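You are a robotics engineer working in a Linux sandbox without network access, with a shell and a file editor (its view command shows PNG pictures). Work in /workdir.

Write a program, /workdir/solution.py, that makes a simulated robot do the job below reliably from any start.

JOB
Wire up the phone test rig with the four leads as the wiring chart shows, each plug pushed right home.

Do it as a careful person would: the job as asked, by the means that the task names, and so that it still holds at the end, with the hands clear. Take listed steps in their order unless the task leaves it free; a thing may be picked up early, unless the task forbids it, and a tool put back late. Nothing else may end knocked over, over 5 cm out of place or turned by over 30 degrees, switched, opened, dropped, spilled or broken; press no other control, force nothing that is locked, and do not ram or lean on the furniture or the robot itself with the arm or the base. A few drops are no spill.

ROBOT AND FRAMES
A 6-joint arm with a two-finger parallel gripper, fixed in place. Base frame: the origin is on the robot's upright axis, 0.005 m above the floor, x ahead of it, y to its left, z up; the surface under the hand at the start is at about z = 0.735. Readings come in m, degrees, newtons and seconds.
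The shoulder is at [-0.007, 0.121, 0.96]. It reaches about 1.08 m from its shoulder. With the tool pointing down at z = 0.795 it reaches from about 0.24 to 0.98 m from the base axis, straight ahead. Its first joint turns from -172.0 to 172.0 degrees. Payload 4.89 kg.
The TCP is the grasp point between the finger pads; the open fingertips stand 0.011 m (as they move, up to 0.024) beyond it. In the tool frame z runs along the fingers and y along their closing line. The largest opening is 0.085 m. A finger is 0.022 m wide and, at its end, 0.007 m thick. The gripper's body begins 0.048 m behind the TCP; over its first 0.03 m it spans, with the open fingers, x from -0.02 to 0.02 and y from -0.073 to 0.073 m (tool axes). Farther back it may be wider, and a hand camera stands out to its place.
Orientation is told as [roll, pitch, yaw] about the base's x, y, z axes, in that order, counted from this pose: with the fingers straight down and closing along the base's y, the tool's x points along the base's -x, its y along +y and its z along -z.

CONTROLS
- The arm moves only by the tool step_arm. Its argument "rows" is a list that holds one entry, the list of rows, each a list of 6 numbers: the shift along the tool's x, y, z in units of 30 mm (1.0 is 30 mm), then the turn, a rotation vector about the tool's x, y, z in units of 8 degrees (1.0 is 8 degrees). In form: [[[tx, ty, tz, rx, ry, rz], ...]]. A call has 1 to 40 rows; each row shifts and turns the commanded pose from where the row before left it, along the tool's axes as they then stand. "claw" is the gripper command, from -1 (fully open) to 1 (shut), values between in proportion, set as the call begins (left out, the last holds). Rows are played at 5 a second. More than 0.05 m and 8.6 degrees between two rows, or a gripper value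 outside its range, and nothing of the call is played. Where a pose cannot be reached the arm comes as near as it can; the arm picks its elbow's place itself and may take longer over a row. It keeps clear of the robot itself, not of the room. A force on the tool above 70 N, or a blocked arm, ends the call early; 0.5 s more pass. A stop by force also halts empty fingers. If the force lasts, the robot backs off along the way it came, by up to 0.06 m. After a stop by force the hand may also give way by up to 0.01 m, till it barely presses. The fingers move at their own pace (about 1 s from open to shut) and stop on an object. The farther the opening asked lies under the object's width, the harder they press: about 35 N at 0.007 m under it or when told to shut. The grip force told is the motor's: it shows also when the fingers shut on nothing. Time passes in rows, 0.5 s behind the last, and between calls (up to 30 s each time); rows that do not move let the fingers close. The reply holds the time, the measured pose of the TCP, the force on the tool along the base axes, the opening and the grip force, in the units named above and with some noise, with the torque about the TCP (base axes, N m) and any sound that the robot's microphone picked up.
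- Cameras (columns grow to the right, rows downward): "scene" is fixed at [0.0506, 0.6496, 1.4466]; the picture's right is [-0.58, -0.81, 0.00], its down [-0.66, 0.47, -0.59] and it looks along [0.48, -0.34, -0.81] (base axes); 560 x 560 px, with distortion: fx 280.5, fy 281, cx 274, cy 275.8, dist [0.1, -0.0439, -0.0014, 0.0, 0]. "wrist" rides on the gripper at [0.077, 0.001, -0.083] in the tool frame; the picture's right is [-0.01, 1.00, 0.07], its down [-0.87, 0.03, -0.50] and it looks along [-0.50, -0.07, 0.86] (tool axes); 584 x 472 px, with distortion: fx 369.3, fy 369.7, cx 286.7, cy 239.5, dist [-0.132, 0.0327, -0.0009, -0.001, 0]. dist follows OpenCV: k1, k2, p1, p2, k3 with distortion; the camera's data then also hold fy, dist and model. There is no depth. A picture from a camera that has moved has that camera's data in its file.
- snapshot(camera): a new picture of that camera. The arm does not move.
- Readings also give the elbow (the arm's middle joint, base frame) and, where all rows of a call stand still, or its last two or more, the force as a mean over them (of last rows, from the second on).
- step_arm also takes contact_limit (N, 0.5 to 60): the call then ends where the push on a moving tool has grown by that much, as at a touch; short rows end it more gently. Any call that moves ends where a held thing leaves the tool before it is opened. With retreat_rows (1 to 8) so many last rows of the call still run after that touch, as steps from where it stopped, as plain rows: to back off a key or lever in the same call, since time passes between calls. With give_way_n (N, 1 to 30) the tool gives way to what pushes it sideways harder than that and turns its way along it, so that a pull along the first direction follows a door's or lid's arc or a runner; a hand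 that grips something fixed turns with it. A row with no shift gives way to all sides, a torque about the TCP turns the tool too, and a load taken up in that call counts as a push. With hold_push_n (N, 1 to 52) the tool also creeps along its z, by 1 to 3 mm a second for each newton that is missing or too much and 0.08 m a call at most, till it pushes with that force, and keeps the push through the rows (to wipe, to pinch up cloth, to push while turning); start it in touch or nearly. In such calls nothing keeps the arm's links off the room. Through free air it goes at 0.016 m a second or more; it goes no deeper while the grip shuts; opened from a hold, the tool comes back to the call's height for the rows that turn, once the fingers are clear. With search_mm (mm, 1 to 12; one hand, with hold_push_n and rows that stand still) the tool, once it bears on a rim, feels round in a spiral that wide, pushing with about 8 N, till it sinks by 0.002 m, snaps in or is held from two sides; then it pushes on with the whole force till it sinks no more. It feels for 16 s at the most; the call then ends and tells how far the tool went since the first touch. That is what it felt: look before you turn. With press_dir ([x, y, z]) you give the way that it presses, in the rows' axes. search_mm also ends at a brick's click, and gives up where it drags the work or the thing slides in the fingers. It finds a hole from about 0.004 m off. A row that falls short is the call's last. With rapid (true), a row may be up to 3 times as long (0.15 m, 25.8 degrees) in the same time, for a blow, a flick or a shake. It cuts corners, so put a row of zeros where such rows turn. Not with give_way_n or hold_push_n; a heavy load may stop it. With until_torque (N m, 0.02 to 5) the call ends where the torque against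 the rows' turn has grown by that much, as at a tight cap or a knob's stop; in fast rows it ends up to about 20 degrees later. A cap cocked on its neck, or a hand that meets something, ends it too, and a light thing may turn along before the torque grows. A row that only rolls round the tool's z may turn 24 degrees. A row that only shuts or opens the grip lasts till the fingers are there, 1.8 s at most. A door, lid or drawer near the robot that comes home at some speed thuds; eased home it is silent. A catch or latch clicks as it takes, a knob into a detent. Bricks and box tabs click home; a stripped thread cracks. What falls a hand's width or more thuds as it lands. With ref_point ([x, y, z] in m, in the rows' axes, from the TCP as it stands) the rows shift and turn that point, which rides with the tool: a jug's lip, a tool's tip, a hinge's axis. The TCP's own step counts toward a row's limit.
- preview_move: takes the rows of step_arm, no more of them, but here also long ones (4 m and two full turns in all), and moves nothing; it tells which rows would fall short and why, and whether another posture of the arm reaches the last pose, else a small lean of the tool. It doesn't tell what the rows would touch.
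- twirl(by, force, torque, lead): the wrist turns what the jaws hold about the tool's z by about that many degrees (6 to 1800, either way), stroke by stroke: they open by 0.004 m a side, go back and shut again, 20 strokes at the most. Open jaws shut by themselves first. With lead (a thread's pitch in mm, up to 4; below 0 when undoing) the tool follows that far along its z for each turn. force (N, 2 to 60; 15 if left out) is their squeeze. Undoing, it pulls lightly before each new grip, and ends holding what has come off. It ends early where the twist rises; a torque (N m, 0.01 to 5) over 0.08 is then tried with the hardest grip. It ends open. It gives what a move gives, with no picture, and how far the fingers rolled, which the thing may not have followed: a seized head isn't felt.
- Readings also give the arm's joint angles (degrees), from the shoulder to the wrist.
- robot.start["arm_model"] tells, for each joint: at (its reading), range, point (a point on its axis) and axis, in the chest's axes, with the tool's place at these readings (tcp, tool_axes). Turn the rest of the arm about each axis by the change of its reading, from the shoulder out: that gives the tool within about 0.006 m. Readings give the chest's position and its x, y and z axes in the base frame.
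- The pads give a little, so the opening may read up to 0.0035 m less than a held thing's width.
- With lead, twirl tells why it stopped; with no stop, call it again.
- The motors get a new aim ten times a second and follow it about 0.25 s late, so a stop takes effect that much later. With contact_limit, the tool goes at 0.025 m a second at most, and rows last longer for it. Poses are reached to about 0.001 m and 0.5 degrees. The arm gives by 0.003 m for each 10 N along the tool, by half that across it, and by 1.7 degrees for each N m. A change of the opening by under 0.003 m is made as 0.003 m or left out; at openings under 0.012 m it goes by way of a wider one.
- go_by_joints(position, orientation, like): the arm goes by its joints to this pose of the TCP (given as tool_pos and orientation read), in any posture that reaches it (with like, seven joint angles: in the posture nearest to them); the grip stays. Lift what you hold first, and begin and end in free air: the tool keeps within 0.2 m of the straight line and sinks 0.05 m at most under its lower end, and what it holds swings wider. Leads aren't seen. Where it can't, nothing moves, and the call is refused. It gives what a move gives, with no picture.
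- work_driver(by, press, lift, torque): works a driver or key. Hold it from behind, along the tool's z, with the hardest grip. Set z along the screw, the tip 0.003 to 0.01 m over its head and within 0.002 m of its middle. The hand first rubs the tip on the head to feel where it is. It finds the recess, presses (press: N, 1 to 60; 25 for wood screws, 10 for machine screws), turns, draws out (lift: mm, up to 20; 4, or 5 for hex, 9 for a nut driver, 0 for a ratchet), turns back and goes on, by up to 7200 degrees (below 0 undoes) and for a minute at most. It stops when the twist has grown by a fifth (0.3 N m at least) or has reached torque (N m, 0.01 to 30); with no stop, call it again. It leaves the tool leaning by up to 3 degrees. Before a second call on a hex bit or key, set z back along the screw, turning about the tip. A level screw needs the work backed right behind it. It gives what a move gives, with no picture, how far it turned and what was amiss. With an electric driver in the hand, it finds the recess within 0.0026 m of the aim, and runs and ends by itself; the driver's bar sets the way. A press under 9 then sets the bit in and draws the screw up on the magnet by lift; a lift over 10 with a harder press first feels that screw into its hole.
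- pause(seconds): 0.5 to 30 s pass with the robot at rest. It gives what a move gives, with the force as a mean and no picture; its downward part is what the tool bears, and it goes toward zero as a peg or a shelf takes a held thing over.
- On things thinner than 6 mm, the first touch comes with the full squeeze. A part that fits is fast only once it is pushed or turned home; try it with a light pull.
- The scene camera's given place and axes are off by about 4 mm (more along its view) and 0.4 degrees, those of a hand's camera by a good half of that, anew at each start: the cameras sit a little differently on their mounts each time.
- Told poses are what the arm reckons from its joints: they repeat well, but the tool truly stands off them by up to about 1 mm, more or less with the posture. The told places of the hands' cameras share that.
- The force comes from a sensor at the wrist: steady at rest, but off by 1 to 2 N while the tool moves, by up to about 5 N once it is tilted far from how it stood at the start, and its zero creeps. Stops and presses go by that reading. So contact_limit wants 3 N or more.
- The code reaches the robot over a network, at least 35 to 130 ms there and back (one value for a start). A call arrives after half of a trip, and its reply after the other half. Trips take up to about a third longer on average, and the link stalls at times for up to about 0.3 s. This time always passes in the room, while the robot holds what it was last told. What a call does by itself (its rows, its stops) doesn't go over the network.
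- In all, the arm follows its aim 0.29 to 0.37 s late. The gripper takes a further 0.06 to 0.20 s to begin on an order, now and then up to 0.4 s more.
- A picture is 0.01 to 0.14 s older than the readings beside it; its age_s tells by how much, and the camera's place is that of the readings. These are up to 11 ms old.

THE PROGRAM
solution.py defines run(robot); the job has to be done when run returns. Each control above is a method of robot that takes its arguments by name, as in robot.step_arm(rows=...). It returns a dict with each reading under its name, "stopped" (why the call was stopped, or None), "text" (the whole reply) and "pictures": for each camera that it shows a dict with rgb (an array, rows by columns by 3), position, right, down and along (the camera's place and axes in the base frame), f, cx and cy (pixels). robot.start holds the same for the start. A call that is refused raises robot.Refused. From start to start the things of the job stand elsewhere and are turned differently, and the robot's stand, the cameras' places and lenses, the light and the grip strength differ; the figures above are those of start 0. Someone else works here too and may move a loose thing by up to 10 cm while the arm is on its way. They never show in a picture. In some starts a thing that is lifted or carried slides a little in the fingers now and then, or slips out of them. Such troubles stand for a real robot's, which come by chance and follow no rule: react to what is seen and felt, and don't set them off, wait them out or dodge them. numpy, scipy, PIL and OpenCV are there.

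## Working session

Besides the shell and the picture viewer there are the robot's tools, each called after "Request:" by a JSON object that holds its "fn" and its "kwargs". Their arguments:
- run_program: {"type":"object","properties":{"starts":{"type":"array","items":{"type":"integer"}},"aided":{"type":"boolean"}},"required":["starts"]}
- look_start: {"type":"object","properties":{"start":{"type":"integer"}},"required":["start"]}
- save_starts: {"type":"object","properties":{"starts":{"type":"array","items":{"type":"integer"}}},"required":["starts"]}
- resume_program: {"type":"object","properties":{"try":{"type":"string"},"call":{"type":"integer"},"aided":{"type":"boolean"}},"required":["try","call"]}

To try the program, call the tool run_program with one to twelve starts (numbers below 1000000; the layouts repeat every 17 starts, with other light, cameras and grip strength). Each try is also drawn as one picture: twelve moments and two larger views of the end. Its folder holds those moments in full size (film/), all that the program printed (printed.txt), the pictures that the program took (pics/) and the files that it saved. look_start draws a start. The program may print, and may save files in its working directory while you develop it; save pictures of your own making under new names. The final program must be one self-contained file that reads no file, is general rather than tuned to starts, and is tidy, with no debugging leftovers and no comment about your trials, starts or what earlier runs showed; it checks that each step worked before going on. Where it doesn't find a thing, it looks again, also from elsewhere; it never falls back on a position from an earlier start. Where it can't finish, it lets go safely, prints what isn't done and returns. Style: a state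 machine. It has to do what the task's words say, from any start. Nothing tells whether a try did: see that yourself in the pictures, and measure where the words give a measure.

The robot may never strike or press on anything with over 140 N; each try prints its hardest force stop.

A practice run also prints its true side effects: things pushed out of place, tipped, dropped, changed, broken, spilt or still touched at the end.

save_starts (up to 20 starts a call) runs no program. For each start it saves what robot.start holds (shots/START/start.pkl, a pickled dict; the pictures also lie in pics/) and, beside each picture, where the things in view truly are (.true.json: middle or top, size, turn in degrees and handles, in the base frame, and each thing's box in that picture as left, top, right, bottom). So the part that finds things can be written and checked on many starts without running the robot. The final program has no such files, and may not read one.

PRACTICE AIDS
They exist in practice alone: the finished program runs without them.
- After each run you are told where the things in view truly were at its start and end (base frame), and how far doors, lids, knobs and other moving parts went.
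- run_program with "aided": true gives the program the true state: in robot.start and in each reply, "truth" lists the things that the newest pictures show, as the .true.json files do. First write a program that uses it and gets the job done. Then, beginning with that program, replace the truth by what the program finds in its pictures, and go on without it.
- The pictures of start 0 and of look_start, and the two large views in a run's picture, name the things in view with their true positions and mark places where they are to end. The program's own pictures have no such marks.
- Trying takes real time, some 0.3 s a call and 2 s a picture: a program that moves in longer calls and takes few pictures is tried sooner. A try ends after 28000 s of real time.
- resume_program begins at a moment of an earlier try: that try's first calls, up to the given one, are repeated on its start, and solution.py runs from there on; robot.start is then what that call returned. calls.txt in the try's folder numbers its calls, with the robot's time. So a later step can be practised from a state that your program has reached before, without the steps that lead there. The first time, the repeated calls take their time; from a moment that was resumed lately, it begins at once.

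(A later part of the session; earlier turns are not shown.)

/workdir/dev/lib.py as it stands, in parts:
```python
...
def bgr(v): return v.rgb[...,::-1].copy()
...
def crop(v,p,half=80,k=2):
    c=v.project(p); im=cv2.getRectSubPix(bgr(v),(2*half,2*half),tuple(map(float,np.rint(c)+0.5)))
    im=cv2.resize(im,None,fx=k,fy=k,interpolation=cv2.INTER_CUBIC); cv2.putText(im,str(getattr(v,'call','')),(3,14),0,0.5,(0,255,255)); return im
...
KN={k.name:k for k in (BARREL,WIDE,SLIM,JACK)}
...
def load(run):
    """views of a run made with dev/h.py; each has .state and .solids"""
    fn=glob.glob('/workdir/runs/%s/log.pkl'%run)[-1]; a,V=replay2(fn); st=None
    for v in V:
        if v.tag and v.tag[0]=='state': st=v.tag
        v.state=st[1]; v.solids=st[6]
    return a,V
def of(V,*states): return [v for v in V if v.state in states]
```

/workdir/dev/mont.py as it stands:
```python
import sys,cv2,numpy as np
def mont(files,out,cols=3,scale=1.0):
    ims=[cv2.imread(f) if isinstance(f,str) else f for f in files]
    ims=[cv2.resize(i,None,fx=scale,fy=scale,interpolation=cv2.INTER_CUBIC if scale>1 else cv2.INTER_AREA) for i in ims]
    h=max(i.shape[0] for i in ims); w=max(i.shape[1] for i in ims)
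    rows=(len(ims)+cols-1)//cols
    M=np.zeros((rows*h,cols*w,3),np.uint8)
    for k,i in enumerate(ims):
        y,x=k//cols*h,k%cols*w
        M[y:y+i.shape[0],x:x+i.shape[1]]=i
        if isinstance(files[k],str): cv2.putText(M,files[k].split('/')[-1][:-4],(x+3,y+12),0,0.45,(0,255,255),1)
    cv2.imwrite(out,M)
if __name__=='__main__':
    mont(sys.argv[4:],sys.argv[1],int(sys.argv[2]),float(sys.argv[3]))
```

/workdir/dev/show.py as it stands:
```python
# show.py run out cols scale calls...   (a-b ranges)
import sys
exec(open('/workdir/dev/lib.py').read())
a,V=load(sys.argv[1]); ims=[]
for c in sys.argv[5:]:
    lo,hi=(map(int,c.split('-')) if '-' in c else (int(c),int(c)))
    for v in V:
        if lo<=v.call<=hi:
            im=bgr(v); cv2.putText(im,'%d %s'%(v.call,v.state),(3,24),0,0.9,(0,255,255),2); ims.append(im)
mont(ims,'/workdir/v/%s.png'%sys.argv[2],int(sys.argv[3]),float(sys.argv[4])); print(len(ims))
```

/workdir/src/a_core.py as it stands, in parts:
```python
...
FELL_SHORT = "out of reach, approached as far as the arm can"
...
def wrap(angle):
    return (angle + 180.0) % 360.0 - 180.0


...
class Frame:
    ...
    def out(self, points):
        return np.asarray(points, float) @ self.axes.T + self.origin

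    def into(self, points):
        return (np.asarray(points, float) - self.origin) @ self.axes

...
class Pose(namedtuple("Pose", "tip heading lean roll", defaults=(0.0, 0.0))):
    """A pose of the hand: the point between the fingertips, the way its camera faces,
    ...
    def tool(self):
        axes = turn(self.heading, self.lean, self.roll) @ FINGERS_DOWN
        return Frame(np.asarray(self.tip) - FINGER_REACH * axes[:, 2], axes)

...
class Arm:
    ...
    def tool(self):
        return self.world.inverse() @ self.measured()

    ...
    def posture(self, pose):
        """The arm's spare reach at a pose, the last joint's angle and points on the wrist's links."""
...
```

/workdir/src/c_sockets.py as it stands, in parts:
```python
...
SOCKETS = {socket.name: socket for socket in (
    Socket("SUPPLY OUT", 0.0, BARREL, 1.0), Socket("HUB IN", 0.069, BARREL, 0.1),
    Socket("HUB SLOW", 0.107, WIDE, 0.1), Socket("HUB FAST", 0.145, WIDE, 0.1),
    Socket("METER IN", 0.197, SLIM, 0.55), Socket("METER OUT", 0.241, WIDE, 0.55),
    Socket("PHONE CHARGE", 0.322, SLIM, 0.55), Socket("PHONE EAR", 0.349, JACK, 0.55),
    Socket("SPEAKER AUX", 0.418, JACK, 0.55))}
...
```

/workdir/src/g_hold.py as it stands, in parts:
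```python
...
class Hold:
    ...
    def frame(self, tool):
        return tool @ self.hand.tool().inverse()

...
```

View /workdir/v/a.png

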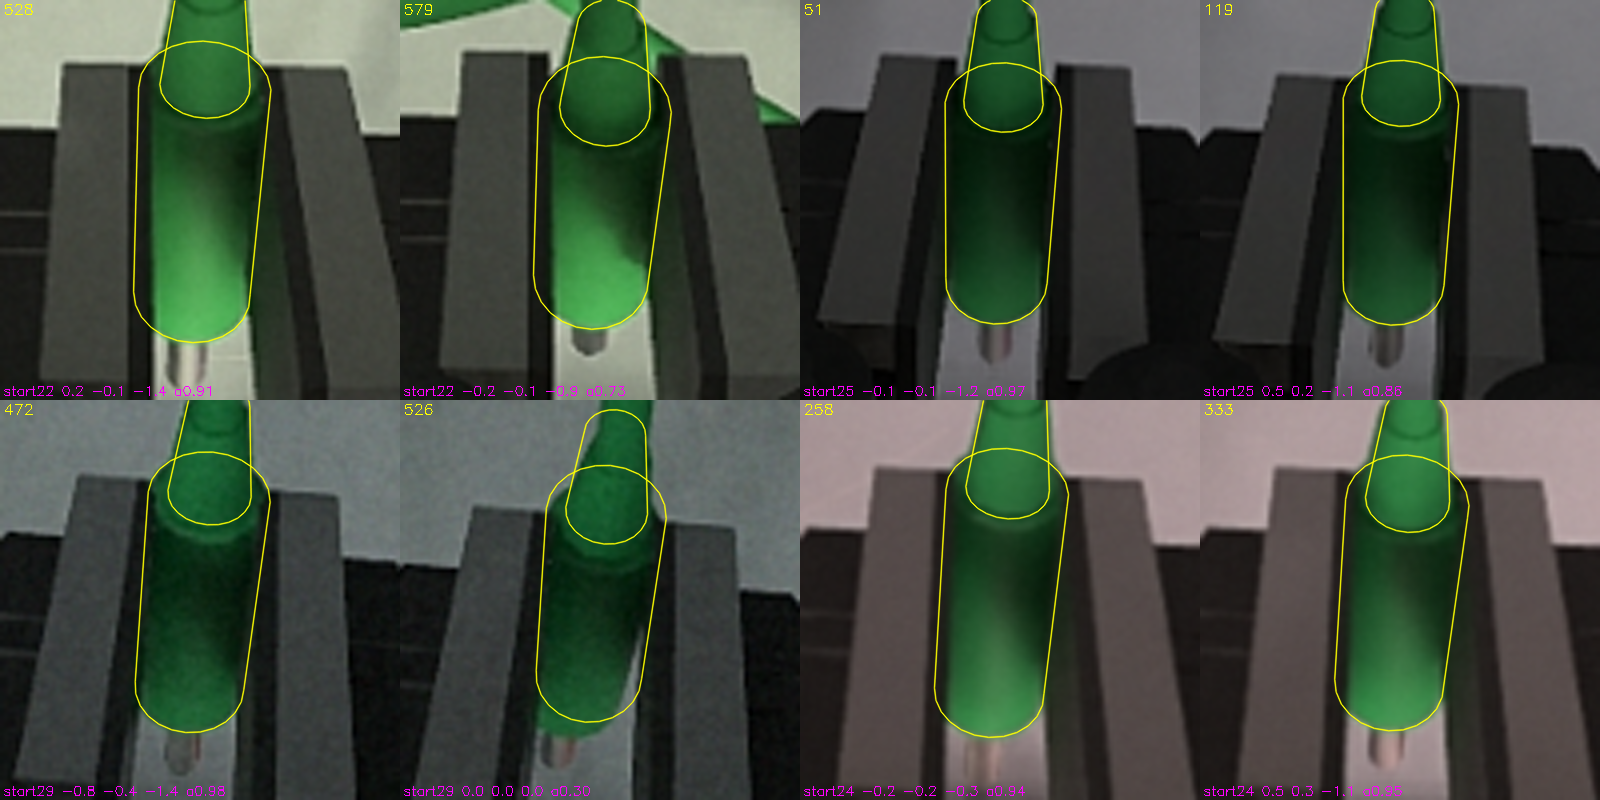

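```bash
cd /workdir && grep -h mount runs/023_start*/out.txt; awk '/^569 /,/CHECK_ALL/' runs/023_start22/out.txt | cut -c1-260; echo; awk '/^516 /,/CHECK_ALL/' runs/023_start29/out.txt | cut -c1-260
```

```text
   mount [-1.955  0.923  0.468] sock z [39.942 40.005 39.96  39.852 40.034 40.076 40.002 39.998 39.986]
   mount [-2.052  0.373  1.338] sock z [39.923 39.898 40.075 40.033 40.08  39.976 39.982 40.092 39.906]
   mount [-1.767  1.321  2.435] sock z [39.878 39.996 40.046 39.891 39.975 40.062 40.026 39.97  39.996]
   mount [-2.448  1.168  3.932] sock z [40.018 39.949 39.963 39.989 39.854 39.916 40.08  40.069 40.031]
   mount [-0.214  1.018 -1.234] sock z [39.965 40.171 40.09  40.089 39.989 40.068 40.075 39.972 39.857]
   mount [-1.065  3.091 -0.739] sock z [40.027 39.912 39.937 39.899 40.066 39.961 40.071 40.077 39.942]
   mount [-1.523  1.231  3.356] sock z [39.942 39.958 39.989 39.989 39.944 39.942 39.991 40.107 39.989]
   mount [-2.813  0.447 -1.046] sock z [40.215 40.432 40.306 39.999 40.309 40.074 39.96  39.869 39.817]
   mount [-1.003  1.327  3.372] sock z [39.965 39.965 39.998 39.981 40.221 40.071 40.027 39.949 39.878]
   mount [ 0.496 -0.501  0.413] sock z [39.866 39.827 39.943 39.943 39.95  39.84  40.1   40.095 40.026]
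   mount [-1.661  0.091 -3.322] sock z [40.109 40.035 39.981 39.992 40.059 40.003 40.017 39.995 39.966]
   mount [-0.72   0.582 -3.659] sock z [40.117 40.046 40.097 40.155 40.056 39.822 40.043 40.068 39.927]
569 t1083 CHOOSE
   plan 3.9 green jack (0.481 -0.083 0.005) h-5 p0 r0 s0.89 lean 14 open 22 gcost 0.0   err[  -0.8    0.1   -0.4 -179.6    0.1]
569 t1083 TAKE_PLUG
   felt 0.0 [0.9 1.  3.3]
   gap 0.0099 grip 90.4 carry [-3.   0.  -1.3]
576 t1094 CARRY
   held [-3.   0.  -1.3] lean 12.6 ag 0.63 err[ -0.4   0.2  -0.2 169.8   9.2]
579 t1100 INSERT
   push jack False off [-0.1  0.7] d -0.0 | -3.3:-1 -0.1:0 -0.1:3 0.0:8 -0.0:12 -0.0:15 0.0:20 -0.0:0
   caught False [array([0.7, 1.1, 0.6]), array([-0.3,  2. ,  0.7]), array([-0.1,  0.1,  1.3])]
   held [-3.   0.  -1.3] lean 12.7 ag 0.79 err[ -1.   -0.6  -0.  170.1   8.9]
   push jack False off [-0.1  1. ] d 0.2 | -3.3:-1 -0.2:-1 -0.1:3 0.0:7 0.0:10 0.0:13 -0.0:18 0.2:-2
   caught False [array([-0.5,  0.8,  0.6]), array([-0.3,  1.3,  0.6]), array([0. , 0.9, 0.7])]
   held [-3.1  0.  -1.4] lean 13.8 ag 0.71 err[ -0.7  -0.4  -0.2 170.    7.8]
   push jack False off [ 0.1 -1.5] d 0.2 | -2.8:-0 0.2:0 0.1:4 0.2:10 0.2:13 0.2:16 0.3:22 0.2:-1
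   caught False [array([ 0.4,  0.5, -0.2]), array([0.5, 1.4, 0.8]), array([ 1.2, -0.5, -0.1])]
   held [-2.9  0.  -1.7] lean 14.6 ag 0.69 err[ -1.2   0.1  -0.3 171.1   7.3]
   push jack False off [0.2 2.6] d 5.2 | -3.5:-1 -0.3:-1 1.0:-1 2.5:1 3.5:4 3.7:5 4.4:8 5.2:10 5.3:16 5.2:-1
   caught True [array([ 5.7,  3. , -3.1]), array([-3.9, -1.5,  0.6]), array([-0.2,  0.3,  0. ])]
   push jack False off [-0.   1.9] d 5.7 | 5.3:-0 5.2:9 5.2:13 5.3:19 5.2:22 5.3:26 5.2:32 5.3:35 5.2:39 5.2:46 5.7:-2
663 t1232 CHECK_SEAT
   seat SPEAKER AUX 7.3
   push jack True off [-0.2 -0.2] d 14.8 | 6.7:-1 8.9:3 9.4:5 10.4:7 11.3:8 12.6:8 14.3:7* 14.7:10 14.7:16 14.7:20 14.8:-1
685 t1264 ACCEPT
685 t1264 SURVEY
685 t1264 CHECK_ALL

516 t935 CHOOSE
   plan 1.6 green jack (0.331 -0.078 0.005) h121 p-0 r-0 s0.88 lean 14 open 19 gcost 0.4   err[ 0.9  0.9  0.1 -0.1 -0. ]
516 t935 TAKE_PLUG
   felt 0.5 [0.5 1.2 3.5]
   gap 0.0105 grip 71.4 carry [-3.4 -0.   0.3]
523 t948 CARRY
   held [-3.4 -0.   0.3] lean 13.2 ag 0.43 err[0.3 1.4 0.2 1.8 5.7]
526 t952 INSERT
   push jack False off [0.8 1. ] d -0.6 | -3.0:0 -0.7:2 -0.8:7 -0.7:10 -0.7:16 -0.6:20 -0.6:0
   caught False [array([0.6, 0.5, 0.5]), array([0.5, 0.7, 0.5]), array([ 0.6, -0.2,  0.4])]
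   held [-3.9 -0.   0.8] lean 14.7 ag 0.59 err[0.2 0.8 0.2 0.9 4.6]
   push jack False off [-0.5  0.4] d 7.1 | -2.9:-0 0.4:0 0.8:2 2.5:3 2.8:6 3.6:8 5.5:9 5.4:10 7.0:13 7.0:17 7.1:1
   caught True [array([ 6. ,  1.3, -4. ]), array([-4. ,  1. , -2.2]), array([ 0.3, -0.4, -2.6])]
   push jack False off [-0.1  0.7] d 7.7 | 7.1:0 7.1:10 7.1:16 7.1:20 7.2:22 7.2:27 7.2:31 7.0:37 7.1:41 7.0:44 7.1:50 7.7:2
577 t1036 CHECK_SEAT
   seat PHONE EAR 5.7
   push jack False off [ 0.3 -0.4] d 11.7 | 8.3:-0 8.3:9 8.3:12 8.3:19 8.4:21 9.4:24 9.4:28 9.4:35 9.4:38 9.6:41 11.7:40 11.7:46 11.7:1
601 t1077 CHECK_SEAT
   seat PHONE EAR 2.8
   push jack False off [ 0.  -0.5] d 11.5 | 11.3:0 11.3:9 11.3:15 11.3:19 11.3:25 11.4:29 11.3:35 11.4:39 11.3:42 11.4:48 11.5:-2
623 t1114 CHECK_SEAT
   seat PHONE EAR 2.5
   push jack False off [ 0.3 -0.2] d 11.8 | 11.5:-0 11.5:9 11.4:15 11.5:19 11.5:22 11.5:29 11.5:32 11.6:38 11.6:42 11.6:45 11.7:48 11.8:0
646 t1154 CHECK_SEAT
   seat PHONE EAR 2.1
   push jack False off [-0.  -0.4] d 12.3 | 11.9:-0 11.9:9 11.9:14 12.0:19 12.1:22 12.1:29 12.2:32 12.2:38 12.3:42 12.3:47 12.3:1
668 t1192 CHECK_SEAT
   seat PHONE EAR 1.8
   push jack True off [ 0.3 -0.6] d 14.2 | 12.1:-0 12.2:9 12.2:12 12.1:19 12.2:23 12.3:28 12.4:32 12.4:39 12.5:42 12.6:44 14.0:46* 14.2:0
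691 t1231 ACCEPT
691 t1231 SURVEY
691 t1231 CHECK_ALL
```

```bash
cd /workdir && cat > dev/t_push.py <<'E'
# t_push.py RUN lo hi : readings through a push
import sys
exec(open('/workdir/dev/lib.py').read())
run,lo,hi=sys.argv[1],int(sys.argv[2]),int(sys.argv[3])
a,V=load(run); log=pickle.load(open('/workdir/runs/%s/log.pkl'%run,'rb')); c=0; T0=None
for n,kw,r in log:
    if n in('note','start'): continue
    c+=1
    if lo<=c<=hi and n=='step_arm':
        a.reply=r; p=Pose.of(a.tool); F=a.force; T=np.array(r['wrist_torque'])@a.world.axes
        if T0 is None: T0,F0=T,F
        k=min(SOCKETS.values(),key=lambda k:abs(k.u-p.tip[0])); s=np.array([k.u,0,.04])
        Ts=T-T0+np.cross(a.tool.origin-s,F-F0)
        print(c,((p.tip-s)*1000).round(1),'h%.1f l%.1f r%.1f'%p[1:],(F-F0).round(1),(Ts*1000).round(0),r.get('heard') or '',r['gripper_width'])
E
python3 dev/t_push.py 023_start29 606 619; echo; python3 dev/t_push.py 023_start22 632 659; grep -n "push" runs/023_start29/out.txt | cut -c1-200 | head -20
```

```text
606 [ -0.  -19.5  -3.6] h89.9 l17.0 r-0.1 [0. 0. 0.] [0. 0. 0.]  0.0101
607 [  0.1 -19.4  -3.6] h89.9 l17.0 r-0.1 [-0.1 -0.3 -0.1] [23. 11. -4.]  0.0101
608 [  0.1 -19.4  -3.4] h89.9 l16.6 r-0.1 [-0.1 -9.3  1.8] [ 33.  12. -13.]  0.0101
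609 [  0.  -19.4  -3.4] h89.8 l16.4 r-0.1 [  1.3 -14.9   2.2] [ 83.  21. -16.]  0.0101
610 [  0.1 -19.4  -3.3] h89.8 l16.2 r0.0 [ -0.3 -19.1   2.8] [104.  -0. -39.]  0.0101
611 [  0.  -19.4  -3.2] h89.8 l16.0 r-0.1 [  0.8 -25.4   3.3] [155.   6.   3.]  0.0101
612 [  0.1 -19.4  -3.1] h89.8 l15.7 r0.0 [ -0.7 -29.2   1.6] [175.  18. -29.]  0.0101
613 [ -0.  -19.4  -3. ] h89.7 l15.4 r0.1 [ -1.3 -35.5   2.5] [243. -21. -43.]  0.0101
614 [ -0.  -19.3  -2.9] h89.7 l15.2 r0.1 [ -0.9 -39.2   2.8] [188.  -3. -11.]  0.0101
615 [ -0.  -19.4  -2.9] h89.7 l15.0 r0.1 [  0.3 -42.    0.6] [301.  -7.  -1.]  0.0101
616 [ -0.  -19.3  -3. ] h89.6 l14.7 r0.0 [  1.7 -47.8   0.9] [284.   1.  28.]  0.0101
617 [ -0.  -19.2  -3.8] h89.8 l16.5 r-0.1 [ 1.5  2.3 -7. ] [-29. -24. -31.]  0.0101
618 [ -0.  -19.2  -3.8] h89.8 l16.5 r-0.1 [-0.2  0.3 -0.2] [ 20. -13.   3.]  0.0164
619 [ -0.4 -24.3  15.7] h89.8 l17.0 r0.1 [-0.4  0.7 -0.9] [-3.  7. -2.]  0.0164

632 [ -0.2 -34.3   0.2] h89.9 l14.7 r0.1 [0. 0. 0.] [0. 0. 0.]  0.0099
633 [ -0.  -33.3   0.2] h89.9 l14.7 r0.1 [-0.7 -0.3 -0.6] [  88. -119.  -57.]  0.0099
634 [ -0.  -33.3   0.2] h89.9 l14.7 r0.1 [-0.8 -0.3 -0.6] [  94. -114.  -51.]  0.0099
635 [  0.5 -30.    0.3] h89.9 l14.7 r0.1 [ 0.  -0.4 -0.8] [131.  14.  10.]  0.0099
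636 [ -0.2 -28.8   0.4] h89.9 l14.7 r0.1 [ 0.5 -0.3 -0.6] [96. 72. 46.]  0.0099
637 [ -0.3 -27.3   1.1] h90.0 l14.8 r0.1 [-1.2 -2.1  2. ] [139. 101.  59.]  0.0099
638 [ -0.1 -26.3   1.1] h90.0 l14.7 r0.2 [-2.6 -5.4  2. ] [142.  83.  47.]  0.0099
639 [ -0.2 -26.1   1.2] h89.9 l14.4 r0.1 [-1.1 -6.6  0.3] [112.  76.  35.]  0.0099
640 [ -0.4 -25.5   1.3] h89.9 l14.3 r0.2 [-2.  -9.7  0.8] [159.  52.  29.]  0.0099
641 [ -0.  -24.6   0.9] h89.9 l14.3 r0.2 [ -0.8 -11.6   0.6] [267.  86.  95.]  0.0099
642 [  0.  -24.5   1. ] h89.8 l14.2 r0.2 [ -2.3 -17.4   1.8] [380.  14.  28.]  0.0099
643 [  0.  -24.6   0.7] h89.9 l14.7 r0.1 [-0.  -0.9 -1.1] [129.  69.  50.]  0.0099
644 [ -0.3 -24.6   0.7] h89.6 l14.7 r-0.2 [ 5.7  1.4 -3.8] [154.  36.  45.]  0.0099
645 [  0.1 -24.6   0.7] h90.1 l14.7 r0.3 [-3.8 -3.1 -0.2] [230.  18.  13.]  0.0099
646 [  0.  -24.5   0.8] h90.0 l14.8 r0.1 [-0.6 -1.4 -0.7] [227.  76.  73.]  0.0099
647 [  0.  -24.5   0.8] h90.0 l14.8 r0.1 [-0.6 -1.2 -0.6] [223.  19.  42.]  0.0099
648 [ -0.  -24.6   0.9] h89.9 l14.3 r0.2 [ -1.7 -10.3   1.3] [224.  16.  18.]  0.0099
649 [ -0.  -24.6   0.9] h89.9 l14.2 r0.2 [ -0.7 -14.3   1.4] [343.  71.  89.]  0.0099
650 [ -0.  -24.5   1. ] h89.8 l14.1 r0.2 [ -0.5 -20.8   0.2] [636.  32. 114.]  0.0099
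651 [ -0.  -24.6   1. ] h89.8 l13.9 r0.2 [ -1.6 -23.8   0.8] [620.  29.  51.]  0.0099
652 [ -0.  -24.5   0.9] h89.8 l13.7 r0.2 [ -0.6 -27.5   1.2] [656.  37.  93.]  0.0099
653 [ -0.1 -24.6   0.9] h89.7 l13.4 r0.4 [ -3.1 -33.4   2.4] [656.  46.  25.]  0.0099
654 [ -0.1 -24.5   1. ] h89.7 l13.2 r0.4 [ -1.7 -36.9   0.7] [711. -18.  57.]  0.0099
655 [ -0.1 -24.6   1. ] h89.7 l12.9 r0.3 [ -0.4 -40.7   1. ] [714.  42. 117.]  0.0099
656 [ -0.5 -24.7   1. ] h89.6 l12.6 r0.4 [ -0.9 -47.1   1.8] [649.  11.  91.]  0.0099
657 [ -0.3 -24.1   0.3] h89.7 l14.2 r0.0 [ 2.7  0.  -6.8] [150.  16.   1.]  0.0099
658 [ -0.3 -24.1   0.3] h89.7 l14.2 r0.0 [ 0.2 -0.6 -0.4] [103.  32.  28.]  0.0164
659 [ -0.7 -29.9  19.1] h89.7 l14.2 r-0.1 [ 0.8 -0.2 -0.7] [ 88. 143.  48.]  0.0164
27:   push slim False off [-0.1 -0.7] d 3.3 | -2.8:-1 -0.1:2 0.6:4 1.1:6 1.1:10 1.6:13 1.7:16 1.8:21 3.3:-4
29:   push slim True off [ 0.3 -0.7] d 7.0 | 3.3:-4 3.3:2 3.3:9 3.3:12 3.4:15 3.5:21 3.6:24 3.6:28 3.8:33 6.9:30* 7.0:0
44:   push wide False off [ 0.2 -0.7] d 4.8 | -3.1:-1 -0.1:-1 0.7:0 1.8:5 2.9:6 3.0:9 2.9:13 4.7:14 4.6:15 4.7:21 4.8:0
46:   push wide True off [ 0.1 -0.6] d 9.7 | 4.7:-0 4.8:9 4.8:12 4.7:15 4.9:20 4.8:25 4.8:28 5.2:34 5.3:36 9.6:29* 9.7:-4
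67:   push barrel False off [-0.2  0.5] d 4.5 | -3.0:-0 -0.1:-0 1.7:-0 2.1:2 2.6:5 3.2:8 3.9:11 4.4:13 4.4:17 4.5:-0
69:   push barrel False off [-0.1  0.4] d 9.8 | 4.3:-0 4.4:9 4.5:15 4.5:17 5.5:19 5.6:25 6.3:26 6.4:30 6.3:33 6.4:38 6.4:42 9.8:39 9.9:42 9.8:46 9.8:-1*
86:   push barrel False off [0.3 0.3] d 4.9 | -3.1:-0 -0.3:-0 1.4:-0 1.7:1 2.2:5 3.6:7 3.8:12 4.7:14 4.8:15 4.8:20 4.9:0
88:   push barrel False off [0.3 0.4] d 7.0 | 4.9:0 4.9:10 4.9:13 5.0:18 4.9:21 5.2:24 6.7:25 6.8:30 6.8:34 6.9:39 6.9:42 7.0:45 7.0:48 7.0:-1
91:   push barrel False off [ 0.2 -0.2] d 7.0 | 6.9:-0 6.8:8 6.9:12 6.9:17 6.6:20 6.7:26 6.8:30 6.7:33 6.7:36 6.8:42 7.1:46 7.0:0
94:   push barrel False off [-0.  -0.1] d 7.8 | 7.4:-1 7.4:9 7.4:12 7.4:18 7.4:20 7.4:27 7.5:30 7.6:34 7.6:39 7.7:43 7.7:46 7.8:-0
97:   push barrel False off [ 0.3 -0.1] d 8.2 | 7.7:-0 7.8:9 7.7:12 7.7:18 7.8:20 7.8:24 8.0:30 8.0:34 8.1:39 8.1:43 8.2:46 8.2:-0
100:   push barrel False off [ 0.2 -0.1] d 8.5 | 7.9:-0 8.0:9 8.0:15 8.0:18 8.1:21 8.1:27 8.3:31 8.3:34 8.3:39 8.3:43 8.4:46 8.5:-2
121:   push slim False off [ 0.3 -0.6] d 2.9 | -2.5:-0 -0.4:3 0.4:4 0.9:9 1.2:11 2.8:12 2.8:15 2.8:18 2.9:0
123:   push slim True off [ 0.1 -0.1] d 6.3 | 2.9:-0 2.9:10 2.9:15 3.0:19 3.0:22 6.3:17* 6.4:21 6.3:1
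138:   push wide False off [ 0.2 -0.9] d 4.2 | -3.2:-0 -0.2:-0 1.0:1 2.2:4 2.8:5 2.8:10 4.2:10 4.2:13 4.2:17 4.2:0
140:   push wide True off [ 0.4 -0.8] d 9.9 | 4.3:-0 4.2:7 4.3:13 4.3:17 7.6:17 9.9:10* 9.8:13 9.8:19 9.9:1
157:   push jack False off [-0.   0.2] d 8.8 | -2.8:-0 0.1:-0 1.0:-0 2.6:2 3.2:5 3.8:7 3.8:10 7.0:8 7.0:10 7.8:13 7.9:15 8.8:19 8.8:0
159:   push jack True off [ 0.4 -0.2] d 13.5 | 8.8:0 8.8:9 8.8:12 8.9:18 8.9:22 8.9:25 8.9:30 9.0:34 11.9:34 13.5:28* 13.5:1
174:   push jack False off [0.8 1. ] d -0.6 | -3.0:0 -0.7:2 -0.8:7 -0.7:10 -0.7:16 -0.6:20 -0.6:0
177:   push jack False off [-0.5  0.4] d 7.1 | -2.9:-0 0.4:0 0.8:2 2.5:3 2.8:6 3.6:8 5.5:9 5.4:10 7.0:13 7.0:17 7.1:1
```

```bash
cd /workdir && cat > /tmp/p2.py <<'E'
import pickle,glob,collections
for d in sorted(glob.glob('/workdir/runs/023_start*'))+sorted(glob.glob('/workdir/runs/019_start*')):
    log=pickle.load(open(d+'/log.pkl','rb')); c=0; st=''; out=[]
    for n,kw,r in log:
        if n=='note':
            if kw[0]=='state': st=kw[1]
            continue
        if n=='start': continue
        c+=1
        if r.get('heard'): out.append('%d:%s:%s%s'%(c,st[:7],str(r['heard'])[:30],'' if len(kw.get('rows',[[]])[0])==4 else '(r%d)'%len(kw.get('rows',[[]])[0])))
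    print(d[-11:],' '.join(o for o in out if not o.endswith('insert:snap')), len(out))
E
python3 /tmp/p2.py
```

```text
023_start18 162:insert:snap(r9) 8
023_start22 383:unplug:pop(r35) 675:check_s:snap 10
023_start24 310:check_s:snap 539:check_s:snap 8
023_start25  8
023_start26  8
023_start27  8
023_start28  8
023_start29 195:insert:snap(r9) 684:check_s:snap 7
023_start30  8
023_start31 278:carry:pop(r19) 380:unplug:pop(r35) 489:unplug:pop(r35) 594:unplug:pop(r35) 803:unplug:pop(r35) 905:unplug:pop(r35) 907:carry_h:thud(r36) 19
023_start32 224:insert:snap(r10) 8
023_start33  8
019_start13 20:unplug:pop(r35) 68:unplug:pop(r35) 116:unplug:pop(r35) 164:unplug:pop(r35) 212:unplug:pop(r35) 260:unplug:pop(r35) 308:unplug:pop(r35) 356:unplug:pop(r35) 404:unplug:pop(r35) 452:unplug:pop(r35) 500:unplug:pop(r35) 548:unplug:pop(r35) 596:unplug:pop(r35) 660:unplug:pop(r35) 708:unplug:pop(r35) 30
```

```bash
cd /workdir && python3 dev/s.py 023_start31; ls runs/023_start25 runs/023_start25/film
```

```text
== 023_start31

48 or-s(-55,-15,4)h122 l26  held(-3,2,27) T6.6
85 or-w(12,-133,5)h171  held(-3,-2,14) T8.9
131 bl-b(-140,131,6)h50  held(-4,-2,13) T9.8
171 bl-b(-40,-134,6)h-171  held(-3,-2,12) T9.7
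212 wh-s(594,160,4)h157 H held(-3,-1,15 a0.67) T6.3
255 wh-w(200,-91,5)h131  felt4.3 [263:TAKE_PLUG>SURVEY]
269 wh-w(203,-85,5)h130 g6.0  felt3.8 held(-4,2,14 a0.35) F-1.1 cF held(-5,2,14 a0.32) F1.2 cT F1.5[-0.5  3.1] CHECK_SEAT F11.5[0.9 2.3] CHECK_SEAT UNPLUG held(-3,-4,14 a0.69) T5.5
415 wh-w(302,-23,5)h61 P0.038 0
434 gr-j(531,168,5)h82 H held(-3,-1,12) T14.1 UNPLUG held(-3,-4,16) T14.1
529 gr-j(374,-68,5)h71  held(-4,-1,12) T13.8
571 wh-w(250,-79,5)h120 P0.033 0 UNPLUG STOPPED carry_hanging out of reach, approached as far as the arm can [ 0.453 -0.118  0.49  RECOVER PUT_DOWN
618 wh-s(493,-91,8)h82 r92 l13 H PUT_DOWN
647 wh-s(458,-91,9)h91 r93 H PUT_DOWN
676 wh-s(526,-90,8)h65 r93 l12 H PUT_DOWN
705 wh-s(468,-90,9)h88 r93 P0.033 0
730 wh-s(535,-92,8)h63 r93 P0.033 0 [755:INSPECT>SURVEY] CHECK_SEAT [783:CHOOSE>SURVEY] UNPLUG held(-2,-4,17) T8.5
839 or-s(267,-185,5)h-77  PUT_DOWN felt23.5
861 or-s(305,-94,8)h-61 r-49 l-10 P0.000 0
878 or-s(205,-81,8)h5 r-47 l15  PUT_DOWN UNPLUG held(-4,-4,17) T8.8
941 or-s(6,-96,4)h129  held(-3,-1,14) T6.4 Not done: the white lead isn't home in METER OUT. Not done: the white lead isn't home in PHONE CHARGE.
seats 11.2 None 0.5 -0.3 0.5 -0.5 0.3 0.6 None None 0.6 0.4 -0.5 0.5 0.4 -0.3 0.2 -0.5
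runs/023_start25:
calls.txt
film
film.png
log.pkl
out.txt
pics
printed.txt
solution.py

runs/023_start25/film:
00_0s.png
01_32s.png
02_80s.png
03_118s.png
04_169s.png
05_235s.png
06_336s.png
07_466s.png
08_659s.png
09_773s.png
10_906s.png
11_1007s.png
```

```bash
cd /workdir && python3 dev/show.py 023_start31 a 4 0.68 247-280; awk '/^247 /,/^280 /' runs/023_start31/out.txt | cut -c1-200 | head -40
```

```text
9
```

View /workdir/v/a.png

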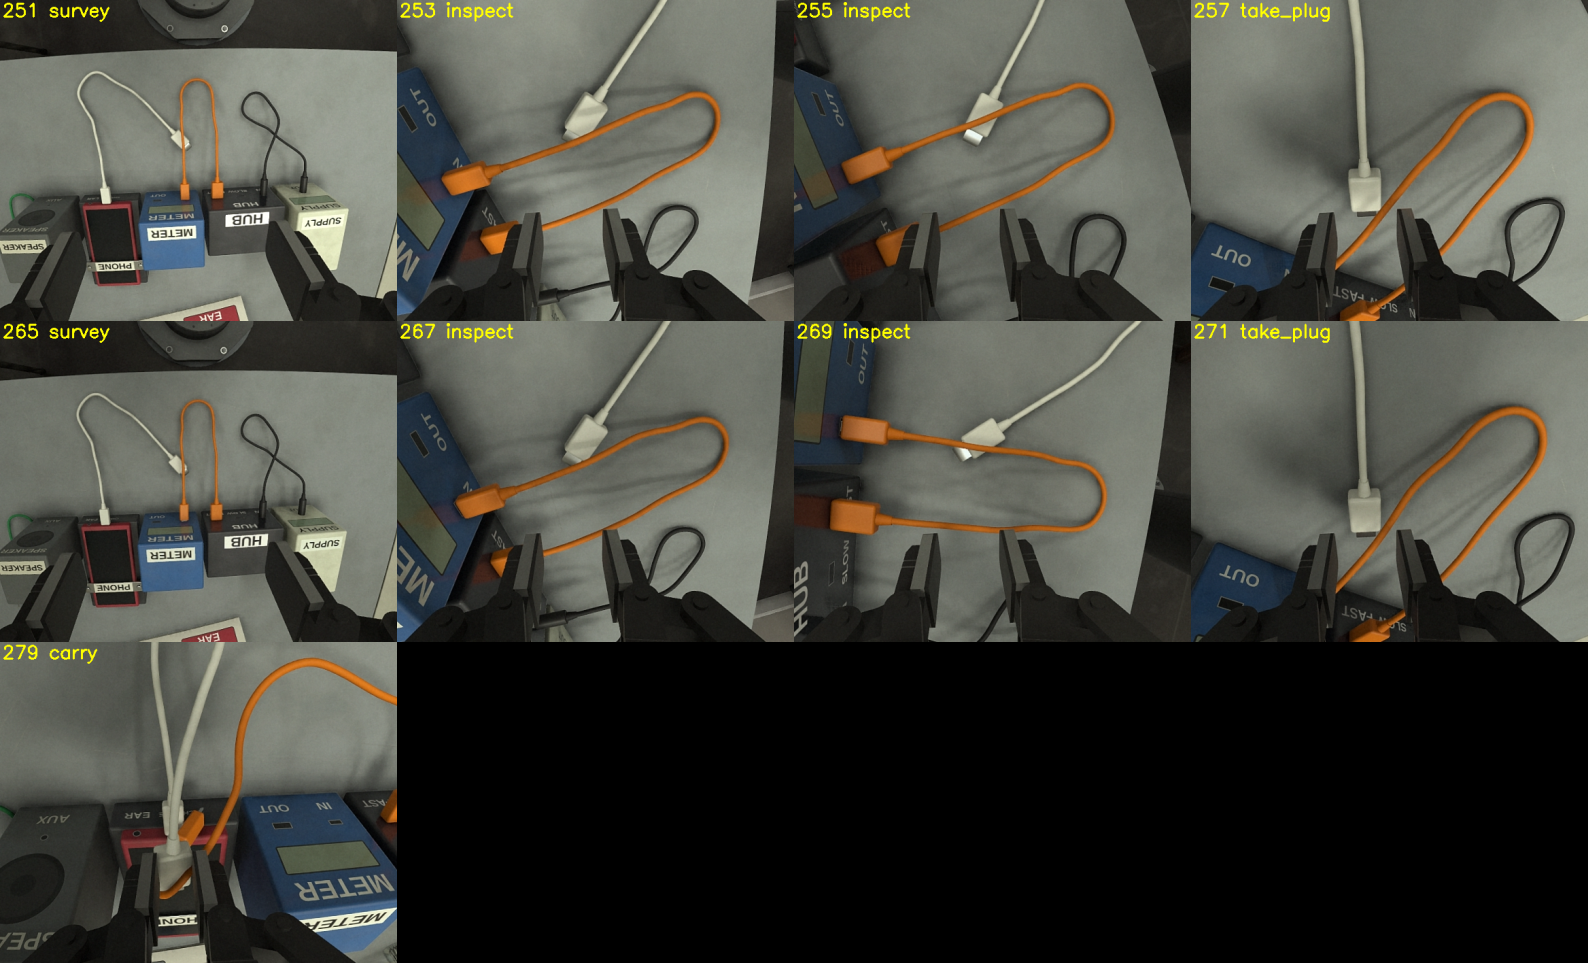

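```bash
cd /workdir
cat > /tmp/p3.py <<'E'
exec(open('/workdir/dev/lib.py').read())
run='023_start31'
a,V=load(run); log=pickle.load(open('/workdir/runs/%s/log.pkl'%run,'rb')); c=0
print(log[0][2]['arm_model']['range'])
for n,kw,r in log:
    if n in('note','start'): continue
    c+=1
    if 594<=c<=600 and n=='step_arm':
        a.reply=r; p=Pose.of(a.tool); print(c,len(kw['rows'][0]),p,a.posture(p)[:2],r['joint angles'])
        if FELL_SHORT in r: print(r['text'][:900])
print(a.world.into(a.shoulder))
E
python3 /tmp/p3.py
```

```text
[[-170.0, 170.0], [-95.0, 112.0], [0.0, 0.0], [2.0, 164.0], [-66.0, 273.0], [-170.0, 170.0], [-175.0, 175.0]]
594 35 Pose(tip=array([ 0.3222, -0.0529,  0.035 ]), heading=89.9119076373917, lean=17.000082407799034, roll=0.08295434484428912) (np.float64(0.1575825915555357), np.float64(-41.21405411871429)) [-2.0, 22.0, 0.0, 132.9, 167.6, 78.5, -41.2]
595 3 Pose(tip=array([ 0.3222, -0.0534,  0.0659]), heading=89.9119076373917, lean=17.000082407799034, roll=0.08295434484428912) (np.float64(0.16212547256466361), np.float64(-41.26901679024435)) [-2.1, 17.0, 0.0, 132.2, 161.9, 78.5, -41.3]
596 36 Pose(tip=array([ 0.4525, -0.1183,  0.4899]), heading=-149.39929130941388, lean=36.98594080874197, roll=1.0103292201830667) (np.float64(0.021909027310027085), np.float64(-175.37886053358338)) [-13.0, 33.1, 0.0, 30.0, 26.2, 87.5, -175.4]
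t: 1133.6
tool_pos: [0.5954, 0.0243, 1.2401]
orientation: [1.0, -37.0, 161.2]
force: [0.5, -0.1, -0.3]
wrist_torque: [0.04, 0.05, -0.01]
gripper_width: 0.0141
grasp_force: 64.4
joint angles: [-13.0, 33.1, 0.0, 30.0, 26.2, 87.5, -175.4]
elbow: [0.288, -0.045, 1.3163]
out of reach, approached as far as the arm can: row 36 (row 36: joint 6 at its end (1 is at the shoulder); short by 0.007 m and 7.0 degrees)
joints allow a turn about the tool's z of: [350.0, 0.0]
chest position: [0.0, -0.0001, 0.9602]
chest axes: [[1.0, 0.0, 0.0], [0.0, 1.0, 0.0], [0.0, 0.0, 1.0]]
597 32 Pose(tip=array([ 0.4999, -0.0909,  0.04  ]), heading=89.91101845810246, lean=14.100082534286217, roll=-0.11680720709586583) (np.float64(0.24145917878209064), np.float64(-57.92282640682069)) [-18.2, 26.3, 0.0, 119.6, 153.4, 78.1, -58.0]
598 1 Pose(tip=array([ 0.5   , -0.0908,  0.04  ]), heading=90.01101848374653, lean=14.100054083843682, roll=-0.11680732897308008) (np.float64(0.24163434683112436), np.float64(-58.02677216433693)) [-18.2, 26.3, 0.0, 119.6, 153.4, 78.0, -58.0]
599 40 Pose(tip=array([ 0.5006, -0.0906,  0.0034]), heading=90.01101848374653, lean=14.100054083843682, roll=-0.11680732897308008) (np.float64(0.23892214266245362), np.float64(-58.038514267522004)) [-18.2, 31.2, 0.0, 120.1, 158.8, 78.0, -58.0]
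600 2 Pose(tip=array([ 0.5004, -0.0902,  0.0034]), heading=90.01101848374653, lean=14.100054083843682, roll=-0.11680732897308008) (np.float64(0.2390019485573712), np.float64(-57.99148168189928)) [-18.2, 31.3, 0.0, 120.0, 158.8, 78.0, -58.0]
[ 0.1351 -0.5328  0.2293]
```

```bash
cd /workdir && cat > /tmp/p4.py <<'E'
exec(open('/workdir/dev/lib.py').read())
ims=[]
for run,name in (('023_start25','white slim'),('023_start33','white slim'),('023_start29','white slim')):
    a,V=load(run); last=None
    for v in V:
        for t in v.truth:
            if name in t['name']:
                c=a.world.into(t['centre'])*1000; s='%.1f %.1f %.1f y%.0f t%.0f'%(*c,wrap(t['yaw']-a.world.heading),t['tilt']-90)
                if abs(c[2]-40)<3 and c[1]>-30 and s!=last: print(run[-2:],v.call,v.state,s); last=s
    p=np.array([.322,-.013,.04])
    W=[v for v in V if v.state=='check_all']
    v=min(W,key=lambda v:abs(v.frame.origin[0]-.322)); ims+= [cv2.resize(bgr(v),(584,472)),cv2.resize(crop(v,p,60,4),(584,472))]
mont(ims[::2]+ims[1::2],'/workdir/v/a.png',3,0.85)
E
python3 /tmp/p4.py
```

```text
25 215 survey 321.7 -14.0 40.2 y-0 t1
25 415 carry 318.9 -15.3 40.2 y-8 t0
25 447 survey 318.9 -15.3 40.2 y-9 t0
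33 129 survey 321.7 -14.7 40.1 y0 t-2
33 403 survey 321.1 -15.5 40.1 y-1 t-1
33 493 survey 320.3 -14.8 40.1 y-3 t-1
29 404 survey 322.9 -15.2 39.6 y0 t1
29 579 check_seat 322.1 -15.9 40.6 y0 t-3
29 603 check_seat 322.1 -15.9 39.6 y-2 t-2
29 625 check_seat 322.1 -15.9 39.6 y-2 t-1
29 670 check_seat 322.1 -15.9 39.6 y-3 t0
```

View /workdir/v/a.png

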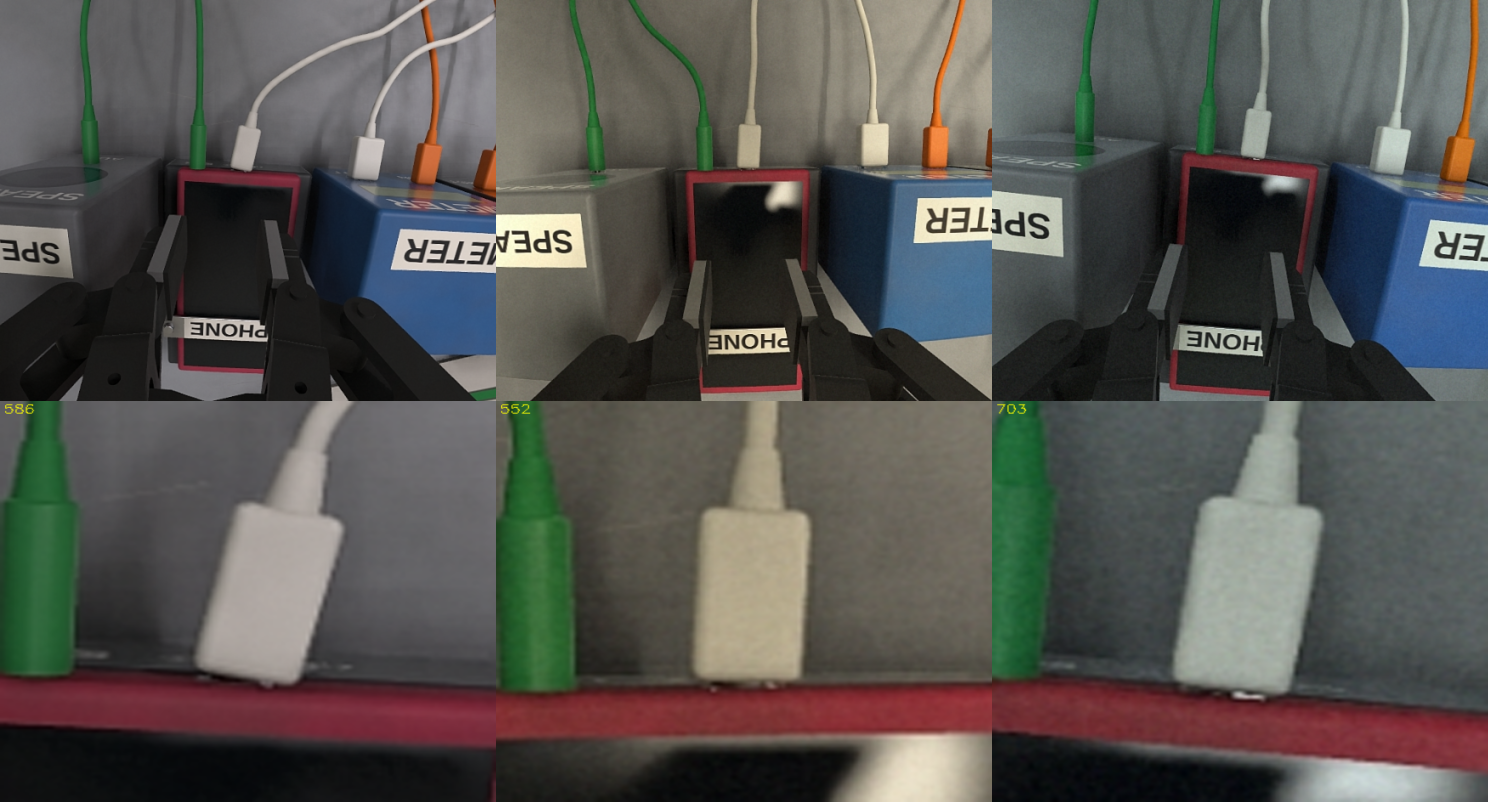

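```bash
cd /workdir && cat > dev/t_end.py <<'E'
# t_end.py RUN... : true stand-off (mm) of each plug, first seen in socket / at the end, against a line through the deepest
import sys
exec(open('/workdir/dev/lib.py').read())
for run in sys.argv[1:]:
    a,V=load(run); first={}; last={}
    for v in V:
        for t in v.truth:
            if 'plug' not in t['name']: continue
            c=a.world.into(t['centre'])*1000; k=KN[t['name'].split()[1]]
            if abs(c[2]-40)<3 and c[1]>-30 and v.state!='insert':
                s=min(SOCKETS.values(),key=lambda s:abs(s.u*1000-c[0])); g=-c[1]-13-(10-k.pin_length*1000)/2
                if v.state in('survey','check_all'): first.setdefault(s.u,g)
                last[s.u]=g
    u=np.array(sorted(last)); f=np.array([first.get(x,9) for x in u]); l=np.array([last[x] for x in u])
    fit=optimize.least_squares(lambda x:f-x[0]-x[1]*u,[0,0],loss='cauchy',f_scale=0.2).x; b=fit[0]+fit[1]*u
    print(run[4:],'bias %.1f %.1f |'%(b[0],b[-1]),' '.join('%4.1f/%-4.1f'%(x,y) for x,y in zip(f-b,l-b)))
E
python3 dev/t_end.py $(cd runs; ls -d 023*); python3 - <<'E'
import pickle
log=pickle.load(open('/workdir/runs/023_start25/log.pkl','rb'))
print([t for t in log[-2][2].get('truth',[])][:3])
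E
```

```text
start18 bias -0.2 0.0 |  0.0/0.0  -0.3/-0.3 -0.5/-0.5  0.1/0.1   0.6/0.6  -0.1/-0.1  0.1/0.1  -0.1/-0.1
start22 bias 0.1 0.3 | -0.0/-0.0  0.2/0.2  -0.5/-0.5 -1.1/-0.4  0.0/0.0  -1.1/-1.1  0.1/0.1  -1.0/-1.0
start24 bias -0.5 0.3 |  1.1/1.1  -0.0/-0.0  0.0/0.0  -0.2/-0.2  0.4/0.4   0.1/0.1  -0.2/-0.2  0.0/0.0 
start25 bias 0.4 -0.3 |  0.0/0.0   0.0/0.0  -0.9/-0.9 -0.0/-0.0  0.2/0.2  -0.6/0.7   0.0/0.0   0.0/0.0 
start26 bias -0.1 -1.1 |  0.5/0.5  -0.1/-0.1 -0.2/-0.2  0.5/0.5   0.1/0.1   0.2/0.2  -0.1/-0.1 -0.0/-0.0
start27 bias -0.5 0.1 |  0.1/0.1   0.0/0.0  -0.0/-0.0 -0.4/-0.4 -0.2/-0.2  0.8/0.8   0.1/0.1   0.0/0.0 
start28 bias -0.1 -0.9 |  0.0/0.0   0.6/0.6  -0.7/-0.7  0.0/0.0  -0.1/0.5  -0.6/-0.6  0.1/0.1   1.5/1.5 
start29 bias -0.2 0.6 |  1.9/1.9   3.5/3.5  -0.0/-0.0 -0.1/-0.1  0.4/0.4   0.0/0.7  -0.2/-0.2  0.6/0.6 
start30 bias -0.4 -0.9 |  0.1/0.1   0.6/0.6  -0.2/-0.2 -0.0/-0.0 -0.0/-0.0 -0.2/0.5   1.1/1.1   0.2/0.2 
start31 bias 0.6 0.1 | -0.1/-0.1  0.3/0.3  -0.3/0.4   0.2/0.2  -0.1/-0.1  0.2/0.2  -0.1/-0.1
start32 bias 0.2 -0.1 | -0.0/-0.6  0.1/0.1  -0.2/-0.2 -0.1/-0.1  0.1/0.1   0.3/-0.5 -0.9/-0.9 -0.0/-0.0
start33 bias 0.9 -0.1 | -0.1/-0.1  0.6/0.6   0.1/0.1  -0.1/-0.1  0.9/0.9  -0.2/-0.0 -0.6/-0.6  0.1/0.1 
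[]
```

```bash
cd /workdir && python3 dev/show.py 023_start22 a 4 0.68 323-329 346-354 371-375 415-417
```

```text
12
```

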